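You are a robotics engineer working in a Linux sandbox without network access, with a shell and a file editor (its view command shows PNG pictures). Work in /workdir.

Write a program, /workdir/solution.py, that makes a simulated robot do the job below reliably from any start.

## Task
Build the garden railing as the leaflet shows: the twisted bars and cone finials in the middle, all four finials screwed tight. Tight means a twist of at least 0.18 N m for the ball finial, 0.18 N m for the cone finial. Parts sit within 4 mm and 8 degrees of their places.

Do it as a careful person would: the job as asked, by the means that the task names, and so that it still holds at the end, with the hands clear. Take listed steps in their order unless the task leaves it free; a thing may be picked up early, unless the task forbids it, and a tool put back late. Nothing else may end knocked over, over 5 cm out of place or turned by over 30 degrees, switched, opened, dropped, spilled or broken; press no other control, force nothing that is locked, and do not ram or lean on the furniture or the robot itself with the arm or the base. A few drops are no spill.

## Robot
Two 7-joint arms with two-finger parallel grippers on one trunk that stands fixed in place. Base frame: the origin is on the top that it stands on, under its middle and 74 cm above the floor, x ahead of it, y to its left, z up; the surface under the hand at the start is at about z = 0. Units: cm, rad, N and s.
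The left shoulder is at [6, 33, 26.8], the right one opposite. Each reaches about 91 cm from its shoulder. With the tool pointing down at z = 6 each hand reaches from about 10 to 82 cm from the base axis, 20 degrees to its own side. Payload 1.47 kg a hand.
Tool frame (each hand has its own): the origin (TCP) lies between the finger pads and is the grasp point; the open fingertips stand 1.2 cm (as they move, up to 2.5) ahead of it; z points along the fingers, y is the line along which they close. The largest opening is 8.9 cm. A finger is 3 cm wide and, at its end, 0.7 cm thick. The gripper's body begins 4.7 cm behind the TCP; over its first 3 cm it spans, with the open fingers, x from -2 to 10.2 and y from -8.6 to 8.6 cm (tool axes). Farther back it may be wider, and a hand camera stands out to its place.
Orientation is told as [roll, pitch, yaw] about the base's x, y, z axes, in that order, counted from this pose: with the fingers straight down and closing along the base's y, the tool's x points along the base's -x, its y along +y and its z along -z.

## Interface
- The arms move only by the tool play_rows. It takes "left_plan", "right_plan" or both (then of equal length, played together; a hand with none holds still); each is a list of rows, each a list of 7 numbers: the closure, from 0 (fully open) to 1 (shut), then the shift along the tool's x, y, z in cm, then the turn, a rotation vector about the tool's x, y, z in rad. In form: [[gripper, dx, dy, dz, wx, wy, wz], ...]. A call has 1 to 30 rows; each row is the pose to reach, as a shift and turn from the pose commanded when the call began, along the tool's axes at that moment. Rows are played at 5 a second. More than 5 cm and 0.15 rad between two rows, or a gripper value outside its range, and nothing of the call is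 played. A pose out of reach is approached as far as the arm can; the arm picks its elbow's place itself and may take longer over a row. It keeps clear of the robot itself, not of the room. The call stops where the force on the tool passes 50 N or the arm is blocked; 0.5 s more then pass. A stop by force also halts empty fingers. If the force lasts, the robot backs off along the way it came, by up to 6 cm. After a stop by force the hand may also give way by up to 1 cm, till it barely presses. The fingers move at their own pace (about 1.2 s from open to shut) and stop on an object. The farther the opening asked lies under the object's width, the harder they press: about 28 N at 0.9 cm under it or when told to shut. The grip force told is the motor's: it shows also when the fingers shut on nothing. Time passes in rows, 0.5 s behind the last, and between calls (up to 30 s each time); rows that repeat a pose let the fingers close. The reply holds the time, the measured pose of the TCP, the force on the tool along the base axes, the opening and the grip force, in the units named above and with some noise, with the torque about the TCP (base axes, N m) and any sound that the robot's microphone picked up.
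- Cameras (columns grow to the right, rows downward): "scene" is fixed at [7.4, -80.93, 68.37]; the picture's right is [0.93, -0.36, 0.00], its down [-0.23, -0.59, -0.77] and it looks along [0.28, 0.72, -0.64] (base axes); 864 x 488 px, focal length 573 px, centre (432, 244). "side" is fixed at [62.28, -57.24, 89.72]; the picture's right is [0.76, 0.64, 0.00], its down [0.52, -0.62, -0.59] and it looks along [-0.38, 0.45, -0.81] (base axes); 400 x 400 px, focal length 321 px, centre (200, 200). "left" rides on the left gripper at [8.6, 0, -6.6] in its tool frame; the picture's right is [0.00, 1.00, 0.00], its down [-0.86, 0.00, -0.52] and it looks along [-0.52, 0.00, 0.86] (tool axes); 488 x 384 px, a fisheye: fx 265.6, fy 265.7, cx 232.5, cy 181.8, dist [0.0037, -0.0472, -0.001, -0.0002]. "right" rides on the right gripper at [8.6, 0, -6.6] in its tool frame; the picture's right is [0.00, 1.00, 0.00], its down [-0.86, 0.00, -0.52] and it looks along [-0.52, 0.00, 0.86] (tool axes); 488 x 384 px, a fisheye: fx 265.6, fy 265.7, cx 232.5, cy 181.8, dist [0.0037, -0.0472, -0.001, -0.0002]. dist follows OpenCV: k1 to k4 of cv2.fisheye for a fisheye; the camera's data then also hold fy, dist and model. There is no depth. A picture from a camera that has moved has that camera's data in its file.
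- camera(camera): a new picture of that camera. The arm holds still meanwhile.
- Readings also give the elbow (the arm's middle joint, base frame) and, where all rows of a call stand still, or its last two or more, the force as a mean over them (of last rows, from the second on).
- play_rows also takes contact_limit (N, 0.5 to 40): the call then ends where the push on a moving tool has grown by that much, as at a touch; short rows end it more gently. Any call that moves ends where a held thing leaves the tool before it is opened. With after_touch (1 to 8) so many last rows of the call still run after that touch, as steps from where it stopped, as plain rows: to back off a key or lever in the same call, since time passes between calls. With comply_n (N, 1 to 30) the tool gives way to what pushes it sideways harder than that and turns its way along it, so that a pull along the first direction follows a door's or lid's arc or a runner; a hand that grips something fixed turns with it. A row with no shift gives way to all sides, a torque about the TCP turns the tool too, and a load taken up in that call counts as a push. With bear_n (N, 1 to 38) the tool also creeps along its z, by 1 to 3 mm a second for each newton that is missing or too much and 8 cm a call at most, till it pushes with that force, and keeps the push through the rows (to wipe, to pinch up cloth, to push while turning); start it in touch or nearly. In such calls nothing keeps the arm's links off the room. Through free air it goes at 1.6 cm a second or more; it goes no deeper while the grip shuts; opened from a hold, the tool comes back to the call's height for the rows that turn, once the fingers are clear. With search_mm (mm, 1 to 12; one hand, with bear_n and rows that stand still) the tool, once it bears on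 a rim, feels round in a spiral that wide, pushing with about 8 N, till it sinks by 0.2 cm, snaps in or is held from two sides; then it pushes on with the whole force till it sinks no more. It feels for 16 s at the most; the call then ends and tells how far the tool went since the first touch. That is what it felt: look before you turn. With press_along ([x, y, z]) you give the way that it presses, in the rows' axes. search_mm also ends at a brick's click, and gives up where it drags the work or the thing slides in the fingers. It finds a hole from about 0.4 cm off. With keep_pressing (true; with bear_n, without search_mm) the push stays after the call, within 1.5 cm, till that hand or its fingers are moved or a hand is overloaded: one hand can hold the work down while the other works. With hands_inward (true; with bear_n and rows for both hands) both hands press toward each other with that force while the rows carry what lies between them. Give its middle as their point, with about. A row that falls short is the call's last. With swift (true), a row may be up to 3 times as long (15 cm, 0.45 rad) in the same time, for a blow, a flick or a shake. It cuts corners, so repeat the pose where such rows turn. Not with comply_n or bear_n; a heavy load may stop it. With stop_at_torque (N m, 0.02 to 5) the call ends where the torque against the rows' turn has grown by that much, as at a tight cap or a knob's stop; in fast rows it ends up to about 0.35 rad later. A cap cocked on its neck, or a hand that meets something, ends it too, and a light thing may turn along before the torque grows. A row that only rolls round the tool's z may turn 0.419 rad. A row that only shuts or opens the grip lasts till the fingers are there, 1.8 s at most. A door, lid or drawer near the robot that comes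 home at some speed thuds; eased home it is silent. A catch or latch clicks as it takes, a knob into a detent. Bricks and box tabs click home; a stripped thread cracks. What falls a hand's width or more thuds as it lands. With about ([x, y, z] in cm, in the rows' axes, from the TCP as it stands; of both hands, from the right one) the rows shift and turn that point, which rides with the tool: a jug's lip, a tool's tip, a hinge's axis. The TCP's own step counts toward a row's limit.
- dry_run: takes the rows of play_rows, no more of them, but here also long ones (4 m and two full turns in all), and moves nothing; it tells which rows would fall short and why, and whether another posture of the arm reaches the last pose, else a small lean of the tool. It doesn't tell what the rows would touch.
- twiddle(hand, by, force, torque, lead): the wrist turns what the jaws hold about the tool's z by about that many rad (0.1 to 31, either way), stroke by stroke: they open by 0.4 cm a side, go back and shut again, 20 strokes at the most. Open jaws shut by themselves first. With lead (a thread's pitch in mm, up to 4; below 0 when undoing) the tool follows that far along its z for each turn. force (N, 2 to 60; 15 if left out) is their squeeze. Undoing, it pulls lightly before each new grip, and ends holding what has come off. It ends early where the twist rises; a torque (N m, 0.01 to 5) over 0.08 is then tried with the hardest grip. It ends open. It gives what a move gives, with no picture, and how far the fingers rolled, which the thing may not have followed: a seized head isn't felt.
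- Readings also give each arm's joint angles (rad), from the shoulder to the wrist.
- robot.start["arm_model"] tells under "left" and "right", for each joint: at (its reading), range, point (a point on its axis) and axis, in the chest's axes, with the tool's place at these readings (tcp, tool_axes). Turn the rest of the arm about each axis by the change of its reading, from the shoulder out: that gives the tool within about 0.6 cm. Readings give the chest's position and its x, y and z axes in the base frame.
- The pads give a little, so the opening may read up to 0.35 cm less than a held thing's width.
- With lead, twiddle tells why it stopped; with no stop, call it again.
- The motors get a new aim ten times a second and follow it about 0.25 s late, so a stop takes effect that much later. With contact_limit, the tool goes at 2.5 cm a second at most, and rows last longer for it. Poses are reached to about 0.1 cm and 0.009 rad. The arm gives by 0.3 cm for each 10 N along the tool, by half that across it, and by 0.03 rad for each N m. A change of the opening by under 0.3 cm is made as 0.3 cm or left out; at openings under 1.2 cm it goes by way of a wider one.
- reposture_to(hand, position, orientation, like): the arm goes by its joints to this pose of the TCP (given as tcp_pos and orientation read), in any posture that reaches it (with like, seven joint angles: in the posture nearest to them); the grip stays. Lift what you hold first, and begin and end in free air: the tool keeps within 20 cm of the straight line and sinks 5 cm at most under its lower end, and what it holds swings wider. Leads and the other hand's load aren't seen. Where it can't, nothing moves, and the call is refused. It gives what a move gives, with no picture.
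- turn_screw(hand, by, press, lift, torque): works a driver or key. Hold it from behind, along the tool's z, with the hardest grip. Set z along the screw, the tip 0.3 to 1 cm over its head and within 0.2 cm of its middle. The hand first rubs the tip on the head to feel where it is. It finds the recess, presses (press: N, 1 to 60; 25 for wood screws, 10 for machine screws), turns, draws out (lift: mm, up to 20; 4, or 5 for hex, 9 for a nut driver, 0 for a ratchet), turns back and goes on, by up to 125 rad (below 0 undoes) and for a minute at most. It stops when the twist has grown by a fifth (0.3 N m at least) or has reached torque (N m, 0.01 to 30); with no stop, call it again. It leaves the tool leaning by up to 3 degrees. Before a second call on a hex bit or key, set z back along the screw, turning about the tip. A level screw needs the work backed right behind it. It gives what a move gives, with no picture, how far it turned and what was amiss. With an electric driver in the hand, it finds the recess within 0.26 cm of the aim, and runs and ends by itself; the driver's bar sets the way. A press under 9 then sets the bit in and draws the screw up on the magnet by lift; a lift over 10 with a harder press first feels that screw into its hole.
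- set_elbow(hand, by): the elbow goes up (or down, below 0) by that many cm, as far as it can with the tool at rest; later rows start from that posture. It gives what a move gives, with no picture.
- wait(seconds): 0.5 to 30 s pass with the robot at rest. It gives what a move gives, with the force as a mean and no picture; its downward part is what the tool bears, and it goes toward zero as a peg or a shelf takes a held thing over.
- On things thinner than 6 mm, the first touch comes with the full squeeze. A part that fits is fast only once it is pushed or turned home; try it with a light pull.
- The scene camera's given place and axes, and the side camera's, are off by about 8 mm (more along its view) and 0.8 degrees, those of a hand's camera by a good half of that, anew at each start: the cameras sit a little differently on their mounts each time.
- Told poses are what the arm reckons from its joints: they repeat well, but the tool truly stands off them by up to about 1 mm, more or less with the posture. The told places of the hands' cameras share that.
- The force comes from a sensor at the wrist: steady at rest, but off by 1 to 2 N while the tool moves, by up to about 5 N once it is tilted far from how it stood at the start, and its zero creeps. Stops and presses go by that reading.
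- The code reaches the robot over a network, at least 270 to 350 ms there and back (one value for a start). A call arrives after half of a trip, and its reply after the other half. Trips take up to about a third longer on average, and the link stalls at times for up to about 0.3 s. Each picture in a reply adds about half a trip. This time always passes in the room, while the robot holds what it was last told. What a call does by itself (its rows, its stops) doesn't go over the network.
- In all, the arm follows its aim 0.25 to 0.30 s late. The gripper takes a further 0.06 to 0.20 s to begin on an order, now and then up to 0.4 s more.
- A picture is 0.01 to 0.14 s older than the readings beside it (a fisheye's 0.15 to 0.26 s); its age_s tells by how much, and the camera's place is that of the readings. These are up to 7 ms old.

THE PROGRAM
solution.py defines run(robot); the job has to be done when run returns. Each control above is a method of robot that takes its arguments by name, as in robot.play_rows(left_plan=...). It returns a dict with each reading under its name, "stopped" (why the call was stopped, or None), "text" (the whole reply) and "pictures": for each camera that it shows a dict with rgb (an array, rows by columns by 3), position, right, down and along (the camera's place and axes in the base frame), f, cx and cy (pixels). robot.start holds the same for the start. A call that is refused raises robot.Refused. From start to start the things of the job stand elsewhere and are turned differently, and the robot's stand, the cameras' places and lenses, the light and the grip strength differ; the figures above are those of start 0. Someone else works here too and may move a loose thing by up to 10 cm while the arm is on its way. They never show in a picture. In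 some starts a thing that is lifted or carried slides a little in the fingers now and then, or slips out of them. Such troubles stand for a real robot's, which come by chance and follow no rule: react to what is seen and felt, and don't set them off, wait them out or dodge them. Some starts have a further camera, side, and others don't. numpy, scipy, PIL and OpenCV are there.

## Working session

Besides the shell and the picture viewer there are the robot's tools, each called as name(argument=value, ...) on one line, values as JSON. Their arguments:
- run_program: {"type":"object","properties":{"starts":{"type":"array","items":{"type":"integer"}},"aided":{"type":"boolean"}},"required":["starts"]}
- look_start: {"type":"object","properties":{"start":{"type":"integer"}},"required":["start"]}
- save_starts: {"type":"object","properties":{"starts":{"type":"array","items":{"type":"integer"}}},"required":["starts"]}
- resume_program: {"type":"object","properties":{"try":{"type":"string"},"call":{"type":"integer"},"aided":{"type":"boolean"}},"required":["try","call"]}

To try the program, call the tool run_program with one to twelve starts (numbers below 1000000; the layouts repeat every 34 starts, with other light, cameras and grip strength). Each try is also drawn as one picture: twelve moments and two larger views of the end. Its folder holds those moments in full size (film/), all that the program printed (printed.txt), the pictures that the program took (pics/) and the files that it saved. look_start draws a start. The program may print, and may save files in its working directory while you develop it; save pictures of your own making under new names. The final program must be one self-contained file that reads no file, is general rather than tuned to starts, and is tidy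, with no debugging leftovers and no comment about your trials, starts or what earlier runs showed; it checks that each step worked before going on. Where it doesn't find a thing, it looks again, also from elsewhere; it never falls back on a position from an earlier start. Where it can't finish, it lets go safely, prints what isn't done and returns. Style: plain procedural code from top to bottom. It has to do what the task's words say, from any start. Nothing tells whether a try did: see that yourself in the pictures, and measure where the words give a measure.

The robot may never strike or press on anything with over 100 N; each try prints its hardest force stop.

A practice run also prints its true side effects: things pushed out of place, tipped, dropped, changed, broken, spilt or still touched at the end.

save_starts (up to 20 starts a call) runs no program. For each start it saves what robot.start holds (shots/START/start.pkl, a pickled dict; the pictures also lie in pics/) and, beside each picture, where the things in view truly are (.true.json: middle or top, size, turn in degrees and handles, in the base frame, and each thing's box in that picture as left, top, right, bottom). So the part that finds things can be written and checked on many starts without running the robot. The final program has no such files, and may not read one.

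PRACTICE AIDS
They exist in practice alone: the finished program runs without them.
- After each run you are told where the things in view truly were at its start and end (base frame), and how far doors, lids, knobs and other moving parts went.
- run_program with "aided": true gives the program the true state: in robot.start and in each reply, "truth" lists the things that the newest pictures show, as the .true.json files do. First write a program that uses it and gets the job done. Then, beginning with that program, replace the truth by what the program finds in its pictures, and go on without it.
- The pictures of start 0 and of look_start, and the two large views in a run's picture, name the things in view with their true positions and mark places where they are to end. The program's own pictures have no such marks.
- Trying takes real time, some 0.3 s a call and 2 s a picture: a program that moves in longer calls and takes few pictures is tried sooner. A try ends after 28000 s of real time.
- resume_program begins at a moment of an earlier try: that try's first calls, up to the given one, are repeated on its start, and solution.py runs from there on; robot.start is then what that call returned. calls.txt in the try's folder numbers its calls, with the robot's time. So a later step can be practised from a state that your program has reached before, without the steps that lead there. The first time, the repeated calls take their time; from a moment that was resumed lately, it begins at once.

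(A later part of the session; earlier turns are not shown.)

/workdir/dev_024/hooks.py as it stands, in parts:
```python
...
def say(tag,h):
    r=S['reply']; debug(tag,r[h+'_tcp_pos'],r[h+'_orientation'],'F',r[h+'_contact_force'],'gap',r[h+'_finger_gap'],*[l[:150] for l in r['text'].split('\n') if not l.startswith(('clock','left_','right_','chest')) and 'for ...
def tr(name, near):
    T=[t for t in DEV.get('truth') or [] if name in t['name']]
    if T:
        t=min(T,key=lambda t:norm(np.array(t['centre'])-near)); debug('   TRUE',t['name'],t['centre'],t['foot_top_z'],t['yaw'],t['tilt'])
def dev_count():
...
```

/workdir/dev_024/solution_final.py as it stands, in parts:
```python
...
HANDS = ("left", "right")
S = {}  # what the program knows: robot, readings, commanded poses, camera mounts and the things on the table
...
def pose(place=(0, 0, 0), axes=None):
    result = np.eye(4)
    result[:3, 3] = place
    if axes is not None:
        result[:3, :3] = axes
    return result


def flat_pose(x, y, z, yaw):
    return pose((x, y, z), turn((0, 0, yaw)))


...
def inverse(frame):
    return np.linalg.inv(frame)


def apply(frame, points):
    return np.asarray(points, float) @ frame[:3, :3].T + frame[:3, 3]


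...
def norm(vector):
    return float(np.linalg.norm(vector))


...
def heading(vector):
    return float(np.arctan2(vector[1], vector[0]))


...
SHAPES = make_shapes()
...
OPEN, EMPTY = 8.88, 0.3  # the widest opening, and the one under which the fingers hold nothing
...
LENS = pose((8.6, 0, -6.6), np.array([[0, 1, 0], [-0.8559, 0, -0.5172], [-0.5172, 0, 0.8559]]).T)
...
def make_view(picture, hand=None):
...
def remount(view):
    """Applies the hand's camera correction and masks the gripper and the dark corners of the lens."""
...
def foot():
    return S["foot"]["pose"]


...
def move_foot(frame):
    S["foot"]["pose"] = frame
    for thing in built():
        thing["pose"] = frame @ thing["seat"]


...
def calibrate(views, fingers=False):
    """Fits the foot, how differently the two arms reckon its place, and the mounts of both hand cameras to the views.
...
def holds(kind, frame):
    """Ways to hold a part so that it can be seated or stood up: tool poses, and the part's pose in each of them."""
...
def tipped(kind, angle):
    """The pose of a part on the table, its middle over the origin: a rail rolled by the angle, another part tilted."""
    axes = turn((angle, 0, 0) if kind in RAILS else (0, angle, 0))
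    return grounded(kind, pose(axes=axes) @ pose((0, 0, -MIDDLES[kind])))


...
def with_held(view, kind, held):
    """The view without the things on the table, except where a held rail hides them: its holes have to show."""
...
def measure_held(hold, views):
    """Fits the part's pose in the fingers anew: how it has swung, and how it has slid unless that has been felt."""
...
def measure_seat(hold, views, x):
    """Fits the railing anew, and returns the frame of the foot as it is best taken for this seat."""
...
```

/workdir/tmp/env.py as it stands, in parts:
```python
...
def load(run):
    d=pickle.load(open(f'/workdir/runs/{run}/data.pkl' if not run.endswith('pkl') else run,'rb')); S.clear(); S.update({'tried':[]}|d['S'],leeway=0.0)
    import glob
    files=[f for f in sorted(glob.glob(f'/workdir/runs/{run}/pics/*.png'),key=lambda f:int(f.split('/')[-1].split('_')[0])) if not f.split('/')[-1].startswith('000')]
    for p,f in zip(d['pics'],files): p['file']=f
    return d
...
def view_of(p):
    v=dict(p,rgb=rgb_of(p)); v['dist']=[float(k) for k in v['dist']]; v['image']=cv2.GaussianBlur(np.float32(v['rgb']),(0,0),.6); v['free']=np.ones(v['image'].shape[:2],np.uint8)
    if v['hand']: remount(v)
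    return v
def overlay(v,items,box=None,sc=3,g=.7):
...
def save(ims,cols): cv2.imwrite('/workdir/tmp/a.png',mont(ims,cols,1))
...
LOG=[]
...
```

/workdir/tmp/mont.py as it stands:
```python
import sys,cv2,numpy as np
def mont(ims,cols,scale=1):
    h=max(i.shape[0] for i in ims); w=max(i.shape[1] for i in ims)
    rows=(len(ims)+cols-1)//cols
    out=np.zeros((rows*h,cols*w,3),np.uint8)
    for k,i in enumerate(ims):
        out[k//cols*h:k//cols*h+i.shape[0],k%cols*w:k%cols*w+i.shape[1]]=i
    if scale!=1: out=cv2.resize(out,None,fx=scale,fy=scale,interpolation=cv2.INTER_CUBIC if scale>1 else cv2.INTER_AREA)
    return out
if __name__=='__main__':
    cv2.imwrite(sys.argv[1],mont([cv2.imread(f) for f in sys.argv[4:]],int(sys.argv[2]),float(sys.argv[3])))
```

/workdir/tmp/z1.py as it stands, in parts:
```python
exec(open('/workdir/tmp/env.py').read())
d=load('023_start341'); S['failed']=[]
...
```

```bash
cd /workdir; sed -n 1,140p dev/p1_shapes.py | grep -n -i "bar\|socket\|block" ; grep -n "bar end" -B12 -A6 dev/p1_shapes.py | sed -n 1,80p; cat dev/p3_vision.py
```

```text
3:Order of work: twisted bars, plain bars, straight rail, knuckles, scrolled rail, cone finials, ball finials.
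109:SOCKET_X = (-12.0, -4.0, 4.0, 12.0)
110:SOCKET_TOP, SOCKET_FLOOR = 4.6, 1.2
111:BAR_BODY, BAR_LENGTH, PIN_RADIUS = 13.5, 19.0, 0.4
113:BLOCK_X, BLOCK_TOP, BLOCK_FLOOR = (-7.5, -2.5, 2.5, 7.5), 4.0, 0.8
120:BARS, RAILS, FINIALS = ("twisted", "plain"), ("straight", "scrolled"), ("cone", "ball")
178-    plate, pad = rectangle(1.59, 0.315, 0, 4.845), rectangle(1.37, 0.046, 0, 4.483)
179-    finger = [prism(plate, -0.38, 0.92), prism(pad, -0.33, 0.97),
180-              np.vstack([prism(pad, -3, -0.33), prism(rectangle(1.9, 0.6, 0, 4.845), -3, -0.39)])]
181-    shapes = {
182-        "open fingers": shape([piece * (1, side, 1) for piece in finger for side in (1, -1)], (),
183-                              [IRON] * 4 + [MIRROR] * 2),
184-        "foot": shape([prism(rectangle(16, 1.6), 0.9, 2.6), *feet, *sockets],
185-                      [(level(rectangle(0.68, 0.68, x), SOCKET_TOP), None) for x in SOCKET_X]),
186-        "plain": shape([prism(square, 0, BAR_BODY), *pin], (), [IRON, MIRROR, STEEL]),
187-        "twisted": shape([*twist, *pin], (), [IRON] * len(twist) + [MIRROR, STEEL]),
188-        "straight": shape([prism(rectangle(13.8, 1.2), 0, RAIL_THICK)], rail_holes, [GLOSS]),
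189-        "scrolled": shape([prism(rectangle(13.9, 1.2), 0, RAIL_THICK), *scrolls], rail_holes, [GLOSS] * 3),
190:        "bar end": shape([prism(rectangle(0.57, 0.57), *span) for span in ((0, 3), (3, BAR_BODY))], (), [IRON, MIRROR]),
191-        "pin": shape(pin, [(level(circle(PIN_RADIUS, 20), BAR_LENGTH), None)], [MIRROR, STEEL], STEEL),
192-        "block": shape([prism(rectangle(10.5, 3.75), 0, BLOCK_TOP)], (), [STEEL]),
193-        "leaflet": shape([np.array([(x, y, z) for x in (-21, 21) for y, z in LEAFLET_SIDE])], (), [STEEL]),
194-    }
195-    for kind, profile in PROFILES.items():
196-        holes = [(level(circle(0.46), KNUCKLE_HIGH), None), (level(circle(0.46), 0)[::-1], None)] * (kind == "knuckle")


# ---------------------------------------------------------------- pictures and outline fits

def make_view(picture, hand=None):
    left, _, right = np.linalg.svd(np.array([picture["right"], picture["down"], picture["along"]], float).T)
    view = {key: np.asarray(picture[key]).tolist() for key in ("f", "fy", "cx", "cy", "dist") if key in picture}
    view.update(hand=hand, told=pose(picture["position"], left @ right))
    view["eye"] = view["told"]
    view["image"] = cv2.GaussianBlur(np.float32(picture["rgb"]), (0, 0), 0.6)
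    view["free"] = np.ones(view["image"].shape[:2], np.uint8)
    if hand:
        view.update(tool=tool_now(hand), gap=gap_now(hand), joints={each: joints_now(each) for each in HANDS})
        remount(view)
    return view


def remount(view):
    """Applies the hand's camera correction and masks the gripper and the dark corners of the lens."""
    view["eye"] = nudged(view["told"], S["mount"][view["hand"]])
    rows, columns = np.indices(view["free"].shape)
    lit = np.hypot(columns - view["cx"], rows - view["cy"]) < 0.96 * view["f"]
    gripper = [(shape([*finger_solids(view["gap"]), PALM]), view["tool"])]
    view["free"] = np.uint8(lit & ~covered(view, gripper, 5 if S["mount"][view["hand"]].any() else 31))


def look(hand):
    return make_view(S["robot"].camera(camera=hand)["pictures"][hand], hand)


def project(view, points):
    local = (points - view["eye"][:3, 3]) @ view["eye"][:3, :3]
    if "dist" in view:
        radius = np.maximum(np.hypot(local[..., 0], local[..., 1]), 1e-9)
        angle = np.arctan2(radius, local[..., 2])
        square, k = np.minimum(angle, 1.2) ** 2, view["dist"]
        scale = angle * (1 + square * (k[0] + square * (k[1] + square * (k[2] + square * k[3])))) / radius
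    else:
        scale = 1 / np.maximum(local[..., 2], 1e-3)
    return np.stack([view["f"] * local[..., 0] * scale + view["cx"],
                     view.get("fy", view["f"]) * local[..., 1] * scale + view["cy"]], -1)


def rays(view, pixels):
    plane = (np.asarray(pixels, float) - (view["cx"], view["cy"])) / (view["f"], view.get("fy", view["f"]))
    radius = np.maximum(np.linalg.norm(plane, axis=-1), 1e-9)
    angle = np.arctan(radius)
    if "dist" in view:
        k = view["dist"]
        for _ in range(8):
            square = np.minimum(angle, 1.2) ** 2
            angle = radius / (1 + square * (k[0] + square * (k[1] + square * (k[2] + square * k[3]))))
    local = np.concatenate([plane * (np.sin(angle) / radius)[..., None], np.cos(angle)[..., None]], -1)
    return local @ view["eye"][:3, :3].T


def sample(image, pixels):
    pixels = np.float32(np.clip(pixels, -1e4, 1e4))
    return cv2.remap(image, pixels[..., 0], pixels[..., 1], cv2.INTER_LINEAR, borderMode=cv2.BORDER_CONSTANT)


def hull(view, points, index):
    """The corners of a convex solid that make its outline, in order."""
    out = points[index] - view["eye"][:3, 3]
    ahead = out.mean(0) / norm(out.mean(0))
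    if (out @ ahead).min() < 0.2 or ahead @ view["eye"][:3, 2] < 0.05:
        return None
    right = np.cross(view["eye"][:3, 1], ahead)
    flat = np.stack([out @ right, out @ np.cross(ahead, right)], 1) / (out @ ahead)[:, None]
    return index[cv2.convexHull(np.float32(flat * 1000), returnPoints=False).ravel()]


def silhouette(view, points, model, zoom=1, hulls=None):
    mask = np.zeros(np.array(view["free"].shape) * zoom, np.uint8)
    shares = np.linspace(0, 1, 7)[None, :-1, None]
    for corners in hulls or [hull(view, points, index) for index in model["solids"]]:
        if corners is not None:
            line = points[corners][:, None] * (1 - shares) + points[np.roll(corners, -1)][:, None] * shares
            polygon = np.clip((project(view, line.reshape(-1, 3)) + 0.5) * zoom - 0.5, -1e4, 1e4)
            cv2.fillPoly(mask, [np.int32(np.round(polygon * 16))], 1, cv2.LINE_8, 4)
    return mask


def covered(view, parts, margin=5):
    """The picture's pixels on or next to the given (shape, pose) pairs."""
    mask = np.zeros_like(view["free"])
    for model, frame in parts:
        mask |= silhouette(view, apply(frame, model["points"]), model)
    return cv2.dilate(mask, np.ones((margin, margin), np.uint8)) > 0


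def without(view, parts):
    return dict(view, free=np.uint8((view["free"] > 0) & ~covered(view, parts)))


def stations(view, points, loop, step):
    """Evenly spaced places round a loop of corners: (corner, next corner, share, pixel, outward normal)."""
    after = np.roll(loop, -1)
    lengths = np.clip(np.linalg.norm(project(view, points[loop]) - project(view, points[after]), axis=1), 1e-6, 600)
    ends = np.r_[0, np.cumsum(lengths)]
    marks = np.arange(step / 2, ends[-1], step)
    k = np.searchsorted(ends, marks) - 1
    first, second, share = loop[k], after[k], ((marks - ends[k]) / lengths[k])[:, None]
    places = points[first] + (points[second] - points[first]) * share
    pixels = project(view, places)
    tangent = project(view, places + (points[second] - points[first]) * 1e-3) - pixels
    return first, second, share, pixels, tangent[:, ::-1] * (1, -1) / np.maximum(np.hypot(*tangent.T), 1e-12)[:, None]


def within(polygon, pixels, margin):
    return np.array([cv2.pointPolygonTest(polygon, tuple(map(float, pixel)), True) > margin for pixel in pixels], bool)


def outline(view, points, model, step=2.5):
    """Stations on the visible outline and hole rims, each with the colour that rises outward across its edge."""
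    hulls = [hull(view, points, index) for index in model["solids"]]
    pieces = [stations(view, points, corners, step) for corners in hulls if corners is not None]
    if not sum(len(piece[0]) for piece in pieces):
        return None
    marks = [np.concatenate(field) for field in zip(*pieces)]
    outside = marks[3][:, None] + marks[4][:, None] * np.array([[1.2], [3.0]])
    seen = sample(silhouette(view, points, model, 2, hulls), outside * 2 + 0.5).max(1) == 0
    pieces = [(*marks, model["colours"][marks[0]] * seen[:, None])]
    for rim, deep in model["holes"]:
        mouth = np.float32(project(view, points[rim]))
        if cv2.contourArea(mouth, True) > -8:
            continue
        marks, sign = stations(view, points, rim[::-1], step * 0.6), 1
        if deep is not None:
            sign = np.where(within(np.float32(project(view, points[deep])), marks[3], 0), -1, 1)[:, None]
            below = stations(view, points, deep[::-1], step * 0.6)
            pieces.append((*below, -model["colours"][below[0]] * within(mouth, below[3], 1)[:, None]))
        pieces.append((*marks, model["colours"][marks[0]] * sign))
    marks = [np.concatenate(field) for field in zip(*pieces)]
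    flanks = marks[3][:, None] + marks[4][:, None] * np.array([[-2.0], [3.0]])
    seen = marks[5].any(1) & (sample(view["free"], flanks).min(1) > 0)
    return [field[seen] for field in marks] if seen.any() else None


def edge_offsets(view, pixels, normal, colours, reach):
    """How far along each normal the picture's edge lies, and how clear it is (0 to 1)."""
    offsets = np.arange(-reach - 2, reach + 2.01, 0.5)
    profile = sample(view["image"], pixels[:, None] + normal[:, None] * offsets[:, None])
    warmth = (profile[..., 0] - profile[..., 2]) / (profile[..., 0] + profile[..., 2] + 12)
    warmer = np.clip((warmth[:, 6:] - warmth[:, :-6]) / 0.08, 0, 1)
    rise, offsets = profile[:, 4:-2] - profile[:, 2:-4], offsets[3:-3]
    slope = (np.einsum("nkc,nc->nk", rise, colours[:, :3])
             + np.linalg.norm(rise, axis=2) * (colours[:, 3:4] + colours[:, 4:] * warmer))
    peaks = (slope[:, 1:-1] >= slope[:, 2:]) & (slope[:, 1:-1] >= slope[:, :-2])
    score = slope[:, 1:-1] * np.exp(-0.5 * (offsets[1:-1] / reach) ** 2) * peaks
    k, rows = score.argmax(1) + 1, np.arange(len(score))
    before, peak, after = slope[rows, k - 1], slope[rows, k], slope[rows, k + 1]
    fine = np.clip(0.5 * (before - after) / np.minimum(before - 2 * peak + after, -1e-6), -1, 1)
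    return offsets[k] + 0.5 * fine, np.clip(peak / 10, 0, 1) * (score.max(1) > 2.5)


def fit(arrange, spread, reaches=(8, 5, 3, 2, 2), swell=1e-5):
    """Finds the numbers x for which arrange(x), a list of (view, shape, pose), matches the pictures' edges.

    spread says how far each number may be from zero, swell by how many pixels the outline may show wider or narrower.
    Returns x and the share of the outline that lies on edges.
    """
    spread = np.r_[spread, swell]
    x, quality = np.zeros(len(spread)), 0.0
    for reach in reaches:
        found = []
        for k, (view, model, frame) in enumerate(arrange(x[:-1])):
            marks = outline(view, apply(frame, model["points"]), model)
            if marks:
                first, second, share, pixels, normal, colours = marks
                offset, weight = edge_offsets(view, pixels, normal, colours, reach)
                own = model["points"][first] * (1 - share) + model["points"][second] * share
                outer = first <= model["solids"][-1][-1]
                found.append((k, own, normal, (pixels * normal).sum(1) + offset, outer, weight))
        if sum(len(entry[1]) for entry in found) < 8:
            return x[:-1], 0.0

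        def misses(numbers):
            scene = arrange(numbers[:-1])
            return np.concatenate([(project(scene[k][0], apply(scene[k][2], own)) * normal).sum(1)
                                   + numbers[-1] * outer - edge for k, own, normal, edge, outer, _ in found])

        clear, miss = np.concatenate([entry[5] for entry in found]), misses(x)
        jacobian = np.stack([(misses(x + unit * 1e-4) - miss) / 1e-4 for unit in np.eye(len(x))], 1)
        step = np.zeros(len(x))
        for width in (reach, reach / 2, reach / 3, reach / 4, reach / 4):
            weight = clear / (1 + ((miss + jacobian @ step) / width) ** 2) ** 2
            step = -np.linalg.solve(jacobian.T @ (jacobian * weight[:, None]) + np.diag(spread ** -2),
                                    jacobian.T @ (weight * miss) + x / spread ** 2)
        x += step
        quality = float(np.mean((abs(miss + jacobian @ step) < 0.9) & (clear > 0)))
    return x[:-1], quality


def fit_pose(views, model, guess, spread, reaches=(8, 5, 3, 2, 2), about=None):
    """Fits a thing that stands still; spread is along and round the axes of the pose about (its own, if left out)."""
    about = guess if about is None else about
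    own = inverse(about) @ guess
    x, quality = fit(lambda x: [(view, model, nudged(about, x) @ own) for view in views],
                     np.maximum(spread, 1e-5), reaches, model["swell"])
    return nudged(about, x) @ own, quality


def facing(point, distance, yaw, pitch=0.0, roll=0.0, right=0.0, down=-0.1):
    """The tool pose from which the camera sees the point at this distance and at this place in its picture."""
    tool = tool_pose((0, 0, 0), yaw, pitch, roll)
    eye = tool @ LENS
    direction = eye[:3, :3] @ (np.tan(right), np.tan(down), 1)
    return shifted(tool, point - direction / norm(direction) * distance - eye[:3, 3])
```

```bash
cd /workdir; cat > tmp/t1.py <<'EOF'
exec(open('/workdir/tmp/env.py').read())
d=load(sys.argv[1]); sel=eval(sys.argv[2]); tilt=float(sys.argv[3]); ims=[]
print('mount',S['mount'],'foot',foot()[:3,3],heading(foot()[:3,0]))
lying_=tipped('plain',np.pi/2); H=[h for h in holds('plain',lying_)][[0.55,0.8,1.0].index(tilt)]
for i in sel:
    p=d['pics'][i]; v=view_of(p); T=[t for t in p['truth'] if t['name']=='plain bar']; T=min(T,key=lambda t:norm(np.array(t['centre'])-v['tool'][:3,3]))
    hold=dict(H,held=H['helds'][0],gripped=H['helds'][0],hand=p['hand'],gauged=True); S['reply']={p['hand']+'_finger_gap':1.2}
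    b=v['tool']@hold['held']; hold['held']=hold['held']@pose((0,0,T['foot_top_z'][0]-b[2,3]))
    things=S['things']; S['things']=[S['foot']]; LOG.clear(); measure_held(hold,[v]); measure_held(hold,[v]); S['things']=things
    b=v['tool']@hold['held']
    print(i,'true',T['centre'],T['foot_top_z'],T['tilt'],'fit mid',apply(b,(0,0,9.5)).round(2),'end',b[:3,3].round(2),'lean',np.degrees(b[:2,2]).round(1),LOG[0][3:],LOG[1][3])
    ims.append(overlay(v,[(SHAPES['bar end'],b),(SHAPES['foot'],foot())],(160,40,330,190),4))
save(ims,2)
EOF
python3 tmp/t1.py 020_start268 "[108,109,110,111,112,113]" 0.8
```

```text
mount {'left': array([-0.102,  0.321,  0.154, -0.006,  0.   ,  0.003]), 'right': array([ 0.109,  0.154,  0.203, -0.001, -0.001,  0.001])} foot [ 23.494 -11.943  -0.   ] 1.5715779343600125
108 true [35.3, -3.0, 19.3] [9.8, 28.8] 10 fit mid [35.43 -3.01 19.23] end [33.94 -3.03  9.84] lean [9.  0.1] (np.float64(0.95), array([ 0.02, -0.  ,  0.  , -0.  ,  0.01,  0.  ])) 0.95
109 true [35.3, 3.0, 19.4] [9.9, 28.8] 10 fit mid [35.41  2.99 19.32] end [33.78  2.97  9.96] lean [9.8 0.2] (np.float64(0.93), array([ 0.02, -0.02,  0.  ,  0.  , -0.  ,  0.  ])) 0.93
110 true [32.5, -3.0, 19.4] [9.9, 29.0] 4 fit mid [32.59 -2.98 19.4 ] end [32.06 -2.98  9.91] lean [ 3.2 -0. ] (np.float64(0.97), array([ 0.01, -0.02,  0.  ,  0.  , -0.02,  0.  ])) 0.96
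111 true [32.4, 3.0, 19.4] [9.9, 29.0] 4 fit mid [32.57  3.03 19.4 ] end [32.17  3.03  9.91] lean [ 2.4 -0. ] (np.float64(1.0), array([ 0.01, -0.03,  0.  ,  0.  , -0.03,  0.  ])) 1.0
112 true [31.9, -3.1, 19.3] [9.7, 28.8] 2 fit mid [32.05 -3.07 19.2 ] end [32.28 -3.02  9.7 ] lean [-1.4 -0.3] (np.float64(0.98), array([ 0.01, -0.03,  0.  , -0.  ,  0.02,  0.  ])) 1.0
113 true [31.9, 2.9, 19.3] [9.7, 28.8] 2 fit mid [32.07  2.94 19.2 ] end [32.21  2.97  9.7 ] lean [-0.8 -0.2] (np.float64(0.98), array([ 0.02, -0.03,  0.  , -0.  ,  0.02,  0.  ])) 1.0
```

View /workdir/tmp/a.png

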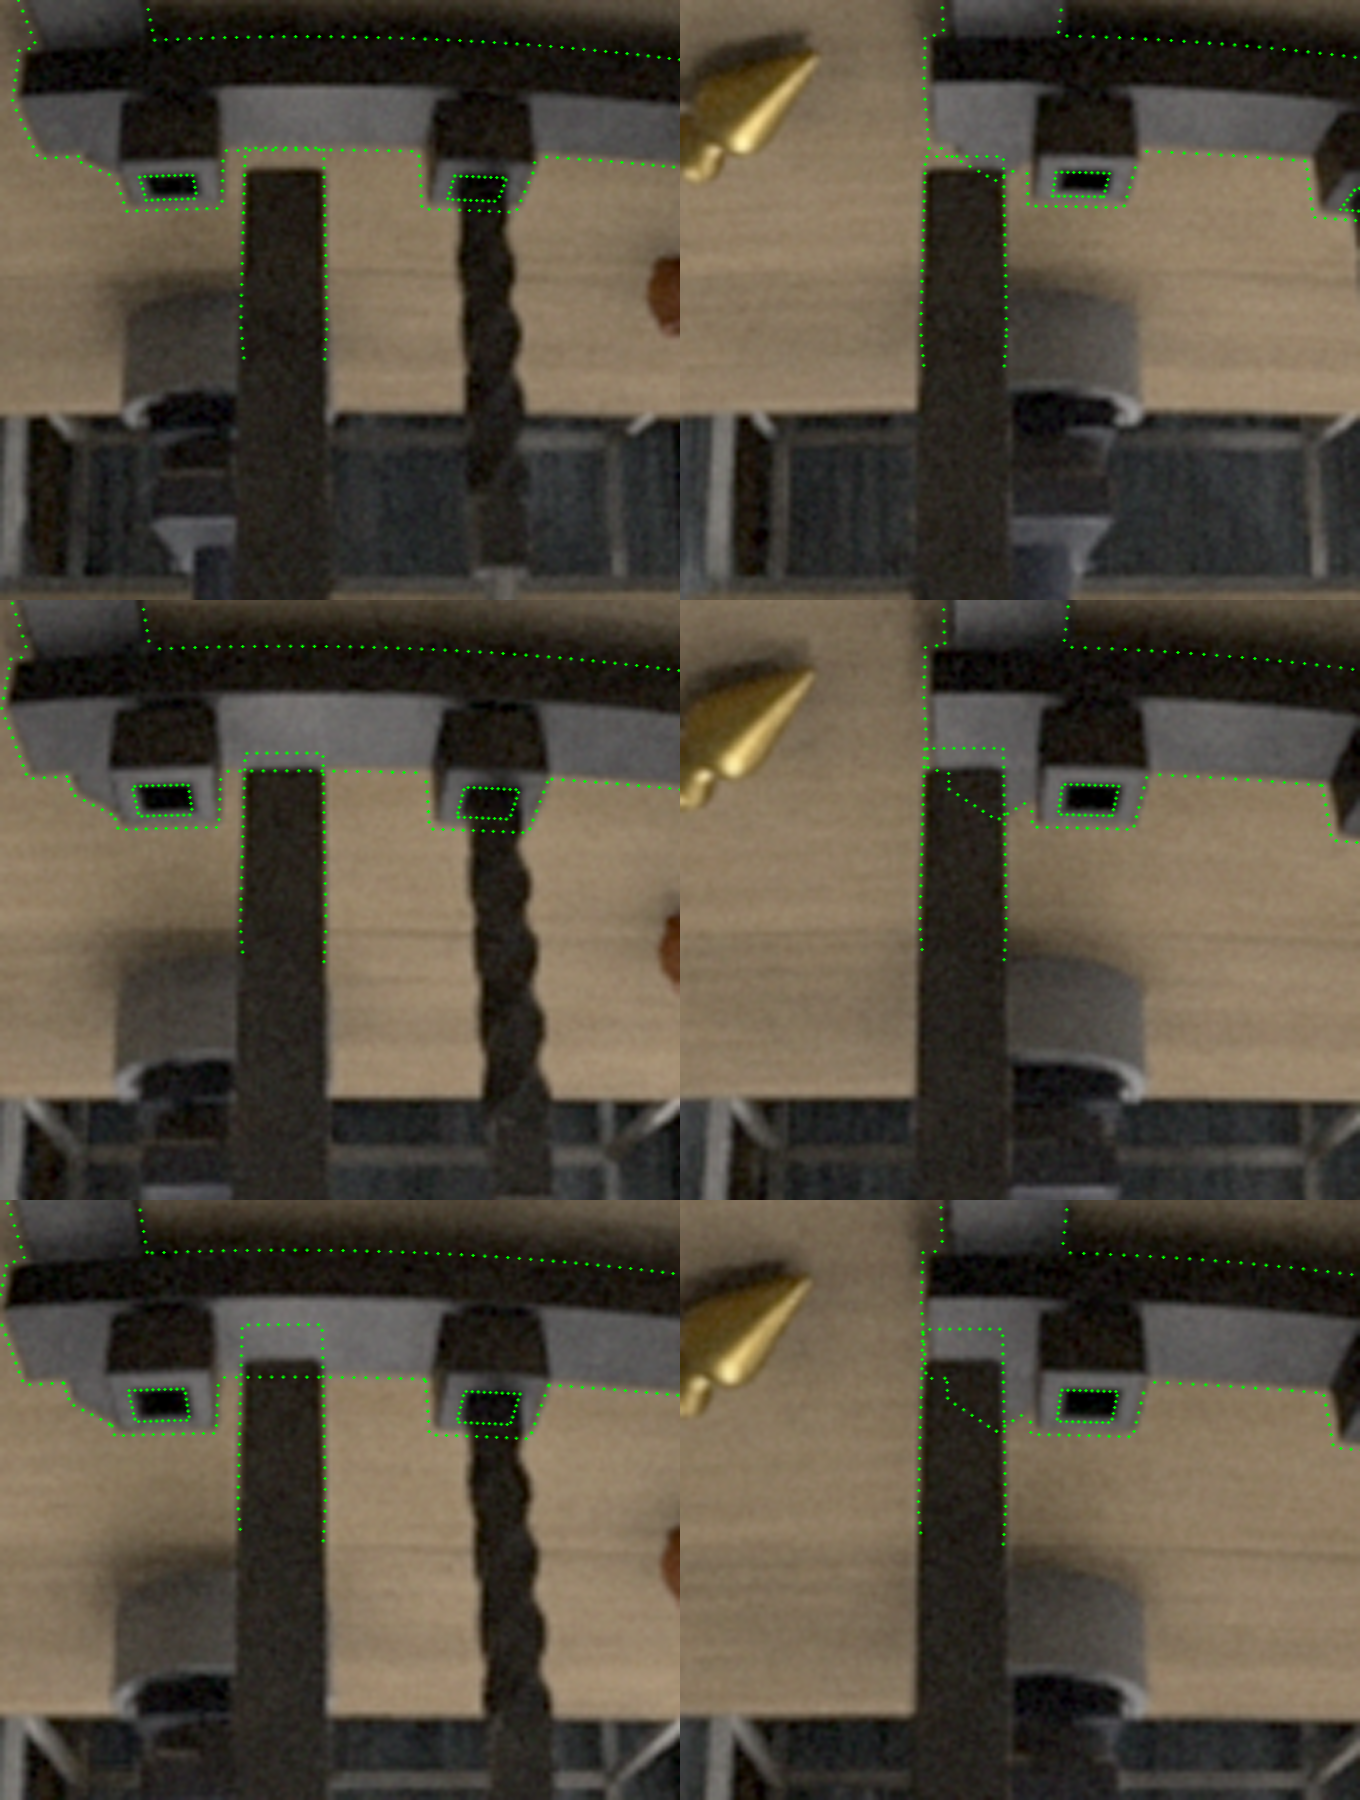

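```bash
cd /workdir; grep -n "^def " dev/p4_find.py | tr '\n' ' '; sed -n '/^def calibrate/,/^def [a-z_]*(/p' dev/p4_find.py; sed -n '/^def find_railing/,/^def [a-z_]*(/p' dev/p4_find.py; sed -n '/^def fit_railing/,/^def [a-z_]*(/p' dev/p4_find.py; sed -n '/^def drawn/,/^def [a-z_]*(/p' dev/p?_*.py; grep -n "^BOXES" -A22 dev/p1_shapes.py
```

```text
5:def foot(): 9:def of_kind(*kinds): 13:def built(): 17:def loose(*kinds): 21:def besides(*things): 26:def forget(*things): 30:def missing(kind): 34:def lying(frame): 38:def middle_of(kind, frame): 42:def drawn(things): 46:def railing_shape(): 50:def move_foot(frame): 82:def tints(view): 104:def coarse_rays(view): 109:def full_size(view, mask): 113:def unblocked(view): 130:def over_table(view): 137:def charter(views): 158:def patch_mask(polygon, frame, size, corner): 165:def match(chart, template, turns=np.pi, count=60): 182:def on_table(points, margin=0): 188:def table_edges(chart): 200:def nearest_views(views, point, count): 209:def views_for(kind, point, views, known): 220:def overlap(views, kind, frame): 234:def shown(views, kind, frame): 241:def lowest(kind, frame): 245:def grounded(kind, frame): 249:def roll_of(frame): 253:def on_face(frame): 258:def refit(kind, frame, views, reaches=(8, 5, 3, 2, 2), anyhow=False): 277:def bores_shown(views, frame): 289:def likeness(views, kind, frame): 293:def judged(kind, frame, views, reaches=(5, 3, 2, 2), anyhow=False): 307:def best_of(entries, kind=None): 311:def perched(points): 316:def identify_round(kinds, spot, views): 334:def long_fits(kinds, middle, along, views): 353:def line_of(kind, frame): 358:def identify_long(kinds, line, views, found=()): 374:def blobs(chart, tint): 391:def iron_volume(views): 398:def probe(volume, points): 404:def unlikeliness(points): 411:def clearest_line(views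, length, flank): 439:def identify_again(kinds, thing, views, known): 449:def candidates(kinds, views, earlier): 469:def doubted(kind, frame): 474:def as_find(fits): 483:def sure(finds, least=0.5): 487:def find_parts(kinds, views, earlier): 508:def find_block(views): 523:def facing_as(frame, before): 528:def fit_in_block(kind, x, views): 533:def find_standing_bars(views): 544:def calibrate(views, fingers=False): 571:def fit_railing(views, start, reaches=(8, 5, 3, 2, 2)): 581:def find_railing(views): 597:def fence(far, right, left): 603:def view_from(hand, tools): 610:def view_at(point, distances, yaws, pitches): 623:def overview(): 639:def foot_views(): 652:def find_block_and_bars(views): 658:def find_missing(views, earlier=()): 664:def study(thing, views): 684:def take_stock(views, finds=()): 699:def tell_bars_apart(views): 712:def complete_stock(views, needed, finds=()): 729:def first_survey(): 768:def in_place(thing, views): 777:def survey(kind): def calibrate(views, fingers=False):
    """Fits the foot, how differently the two arms reckon its place, and the mounts of both hand cameras to the views.

    Once the mounts are roughly known, the hands' own fingers in the pictures settle them for things close by.
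    """
    clear, start = [without(view, drawn(besides(S["foot"]))) for view in views], foot()
    whole = [dict(view, free=np.ones_like(view["free"])) for view in views if fingers and view["gap"] > OPEN - 0.1]

    def arrange(x):
        mounts = {hand: S["mount"][hand] + change for hand, change in zip(HANDS, x[6:].reshape(2, 6))}
        frame = nudged(start, (x[0], x[1], 0, 0, 0, x[2]))
        frames = {hand: shifted(frame, side * x[3:6]) for hand, side in zip(HANDS, (1, -1))}
        scene = [(view, SHAPES["foot"], frames[view["hand"]]) for view in clear]
        scene += [(view, SHAPES["open fingers"], view["tool"]) for view in whole]
        return [(dict(view, eye=nudged(view["told"], mounts[view["hand"]])), *rest) for view, *rest in scene]

    x, quality = fit(arrange, [1, 1, 0.1] + [0.02] * 3 + ([0.4] * 3 + [0.01] * 3) * 2, (10, 7, 5, 3, 2, 2))
    debug("calibrate", len(views), x, round(quality, 2))
    if quality < (0.45 if fingers else 0.6):
        raise Astray("the foot rail is not in the same place in all pictures")
    move_foot(nudged(start, (x[0], x[1], 0, 0, 0, x[2])))
    for hand, change in zip(HANDS, x[6:].reshape(2, 6)):
        S["mount"][hand] = S["mount"][hand] + change
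    for view in views:
        remount(view)


def fit_railing(views, start, reaches=(8, 5, 3, 2, 2)):
def find_railing(views):
    """Finds the railing near its last place, or else anywhere in the views. Returns whether it is found."""
    if not fit_railing(views, foot()):
        frame, _ = match(charter([unblocked(view) for view in views]), TEMPLATES["foot"])
        return fit_railing(views, facing_as(frame, foot()))
    return True


# ---------------------------------------------------------------- looking round

OVERVIEW = [(26, 6, 0.0), (50, 18, 0.6), (34, 22, 1.57), (46, 10, 3.14)]  # x, y and yaw of the left hand
ROUND_FOOT = [(0.9, 0.5, 0, 0.35), (0.9, -0.1, 0, -0.3), (2.3, 0.3, 0.35, 0), (3.7, 0.55, 0, -0.3), (3.7, 0, 0, 0.3),
              (5.2, 0.3, -0.35, 0)]  # the hand's yaw, pitch and roll, and how far to the right the foot is to show
UNSEEN = (pose((70, 0, 0)), (49, 200, 27), 0)  # where things may stand as long as none is known


def fence(far, right, left):
def fit_railing(views, start, reaches=(8, 5, 3, 2, 2)):
    """Fits the foot with all that is built on it, and keeps the result if it is good. Returns whether it is."""
    views = [without(view, drawn(besides(S["foot"], *built()))) for view in views]
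    frame, quality = fit_pose(views, railing_shape(), start, (0.5, 0.5, 0, 0, 0, 0.03), reaches)
    debug("railing", (inverse(foot()) @ frame)[:2, 3], round(quality, 2))
    if quality > 0.4:
        move_foot(frame)
    return quality > 0.4


def find_railing(views):
def drawn(things):
    return [(SHAPES[thing["kind"]], thing["pose"]) for thing in things if thing["kind"] not in ("block", "rest")]


def railing_shape():
206:BOXES = {  # what the hands keep clear of: (middle, half sizes, rounding, and any roll) in the thing's own frame
207-    "foot": [((0, 0, 1.3), (16, 1.6, 1.3), 0), *[((x, 0, 0.45), (1.5, 6.6, 0.45), 0) for x in (-14, 14)],
208-             *[((x, 0, 3.6), (1.3, 1.3, 1), 0) for x in SOCKET_X]],
209-    **{kind: [((0, 0, 6.7), (0.1, 0.1, 6.1), 0.65), ((0, 0, 16), (0, 0, 2.65), 0.45)] for kind in BARS},
210-    "straight": [((0, 0, 0.4), (13.8, 1.2, 0.4), 0)],
211-    "scrolled": [((0, 0, 0.4), (14, 1.2, 0.4), 0), *[((x, 0, 1.6), (1.2, 1.2, 1.6), 0) for x in (-14.4, 14.4)]],
212-    "knuckle": [((0, 0, 1.5), (0, 0, 0.4), 1.35)],
213-    "ball": [((0, 0, 1.7), (0, 0, 0.9), 1.35)],
214-    "cone": [((0, 0, 1.6), (0, 0, 0.8), 1.3), ((0, 0, 4), (0, 0, 0.9), 0.7)],
215-    "block": [((0, 0, 2), (10.5, 3.75, 2), 0)],
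216-    "rest": [((0, 0, 0.6), (8.6, 8.2, 0.6), 0)],
217-    "leaflet": [((0, 1.4, 12.2), (21.4, 16.2, 2), 0.15, 0.958), ((0, 5, 8), (21, 4.5, 8), 0.7)],
218-}
219-
220-
221-def tip_ahead(gap):
222-    """How far the fingertips stand ahead of the TCP at this opening."""
223-    return 5.5 * np.sqrt(1 - (gap / 11 - 0.16) ** 2) - 3.0
224-
225-
226-def finger_solids(gap):
227-    tip, inner = tip_ahead(gap), gap / 2
228-    finger = [prism(rectangle(1.5, 0.35, 0, inner + 0.35), tip - 1.6, tip),
```

```bash
cd /workdir; cat > tmp/rawenv.py <<'EOF'
exec(open('/workdir/tmp/env.py').read())
import glob,json
def raw(run):
    F=[f for f in sorted(glob.glob(f'/workdir/runs/{run}/pics/*.png'),key=lambda f:int(f.split('/')[-1].split('_')[0])) if '/000_' not in f]
    return [None]+F
def rview(f,gap):
    j=json.load(open(f[:-3]+'json')); hand=f.split('_')[-1][:-4]; j['rgb']=cv2.imread(f)[:,:,::-1].copy()
    v=make_view(j); v.update(hand=hand,rgb=j['rgb'],gap=gap,tool=v['told']@inverse(LENS)); remount(v); return v
def setup(run,x,y,yaw,ids):
    load('023_start341'); S['mount']={h:np.zeros(6) for h in HANDS}; S['things']=[S['foot']]; move_foot(flat_pose(x,y,0,np.radians(yaw)))
    F=raw(run); V=[rview(F[i],OPEN) for i in ids]; LOG.clear()
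    calibrate(V); calibrate(V,True); calibrate(V,True); print(LOG[-1][-1],{h:m.round(3) for h,m in S['mount'].items()},foot()[:3,3].round(2))
    return F
EOF
cat > tmp/t2.py <<'EOF'
exec(open('/workdir/tmp/rawenv.py').read())
run=sys.argv[1]
F=setup(*{'401':('024_start401',19.6,-12.2,-92,range(9,21)),'406':('024_start406',27,5,-95,range(9,21))}[run]); ims=[]
for a,tilt in eval(sys.argv[2]):
    H=[h for h in holds('plain',tipped('plain',np.pi/2))][[0.55,0.8,1.0].index(tilt)]
    V=[rview(F[i],1.2) for i in (a,a+1)]; hand=V[0]['hand']
    hold=dict(H,held=H['helds'][0],gripped=H['helds'][0],hand=hand,gauged=True); S['reply']={hand+'_finger_gap':1.2}
    b=V[0]['tool']@hold['held']; hold['held']=hold['held']@pose((0,0,9.9-b[2,3])); print(a,'slid',(9.9-b[2,3]).round(2),'lean0',np.degrees(b[:2,2]).round(1))
    LOG.clear(); measure_held(hold,V); b=V[0]['tool']@hold['held']
    seat=measure_seat(hold,V,12); print('   lean',np.degrees(b[:2,2]).round(1),LOG[0][3:],'foot',seat[:3,3].round(2))
    for v in V:
        c=with_held(v,'plain',hold['held']); w=dict(v,rgb=np.uint8(v['rgb']*(.75+.25*c['free'][...,None]))); ims.append(overlay(w,[(SHAPES['bar end'],v['tool']@hold['held']),(SHAPES['foot'],seat)],(170,50,310,160),3))
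save(ims,4)
EOF
python3 tmp/t2.py 406 "[(66,.8),(68,.8),(70,.8),(72,.8),(99,.55),(101,.55),(103,.55),(117,.55)]"
```

```text
0.84 {'left': array([-0.305,  0.169,  0.072, -0.003,  0.006, -0.003]), 'right': array([-0.361, -0.089,  0.071, -0.001,  0.002,  0.004])} [27.01  5.09  0.  ]
66 slid 0.06 lean0 [-0.  0.]
   lean [ 3.  -0.1] (np.float64(0.98), array([-0.  , -0.02,  0.  ,  0.  , -0.05, -0.  ])) foot [27.19  5.12 -0.  ]
68 slid 0.02 lean0 [-2.6  0.1]
   lean [ 0.8 -0.1] (np.float64(0.98), array([ 0.01, -0.02,  0.  ,  0.  , -0.06, -0.  ])) foot [27.18  5.11 -0.  ]
70 slid 0.02 lean0 [-3.   0.1]
   lean [-0.7  0. ] (np.float64(0.98), array([ 0.02, -0.02,  0.  ,  0.  , -0.04, -0.  ])) foot [27.18  5.12 -0.  ]
72 slid -0.06 lean0 [-2.1  0.3]
   lean [0.7 0.2] (np.float64(1.0), array([ 0.02, -0.02,  0.  ,  0.  , -0.05, -0.  ])) foot [27.19  5.11 -0.  ]
99 slid 0.21 lean0 [-9.6  0.6]
   lean [ 1.5 -0.5] (np.float64(0.93), array([ 0.04, -0.02,  0.  , -0.  , -0.2 , -0.  ])) foot [27.09  5.06 -0.  ]
101 slid 0.08 lean0 [-10.7   0.9]
   lean [-0.3 -0.1] (np.float64(0.96), array([ 0.03, -0.02,  0.  , -0.  , -0.18, -0.  ])) foot [27.13  5.06 -0.  ]
103 slid 0.05 lean0 [-11.    1.1]
   lean [-2.5  0.3] (np.float64(0.98), array([ 0.05, -0.02,  0.  , -0.  , -0.15, -0.  ])) foot [27.08  5.07 -0.  ]
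117 slid 0.14 lean0 [-10.2   0.7]
   lean [-1.1 -0.1] (np.float64(0.98), array([ 0.06, -0.02,  0.  , -0.  , -0.16, -0.  ])) foot [27.12  5.08 -0.  ]
```

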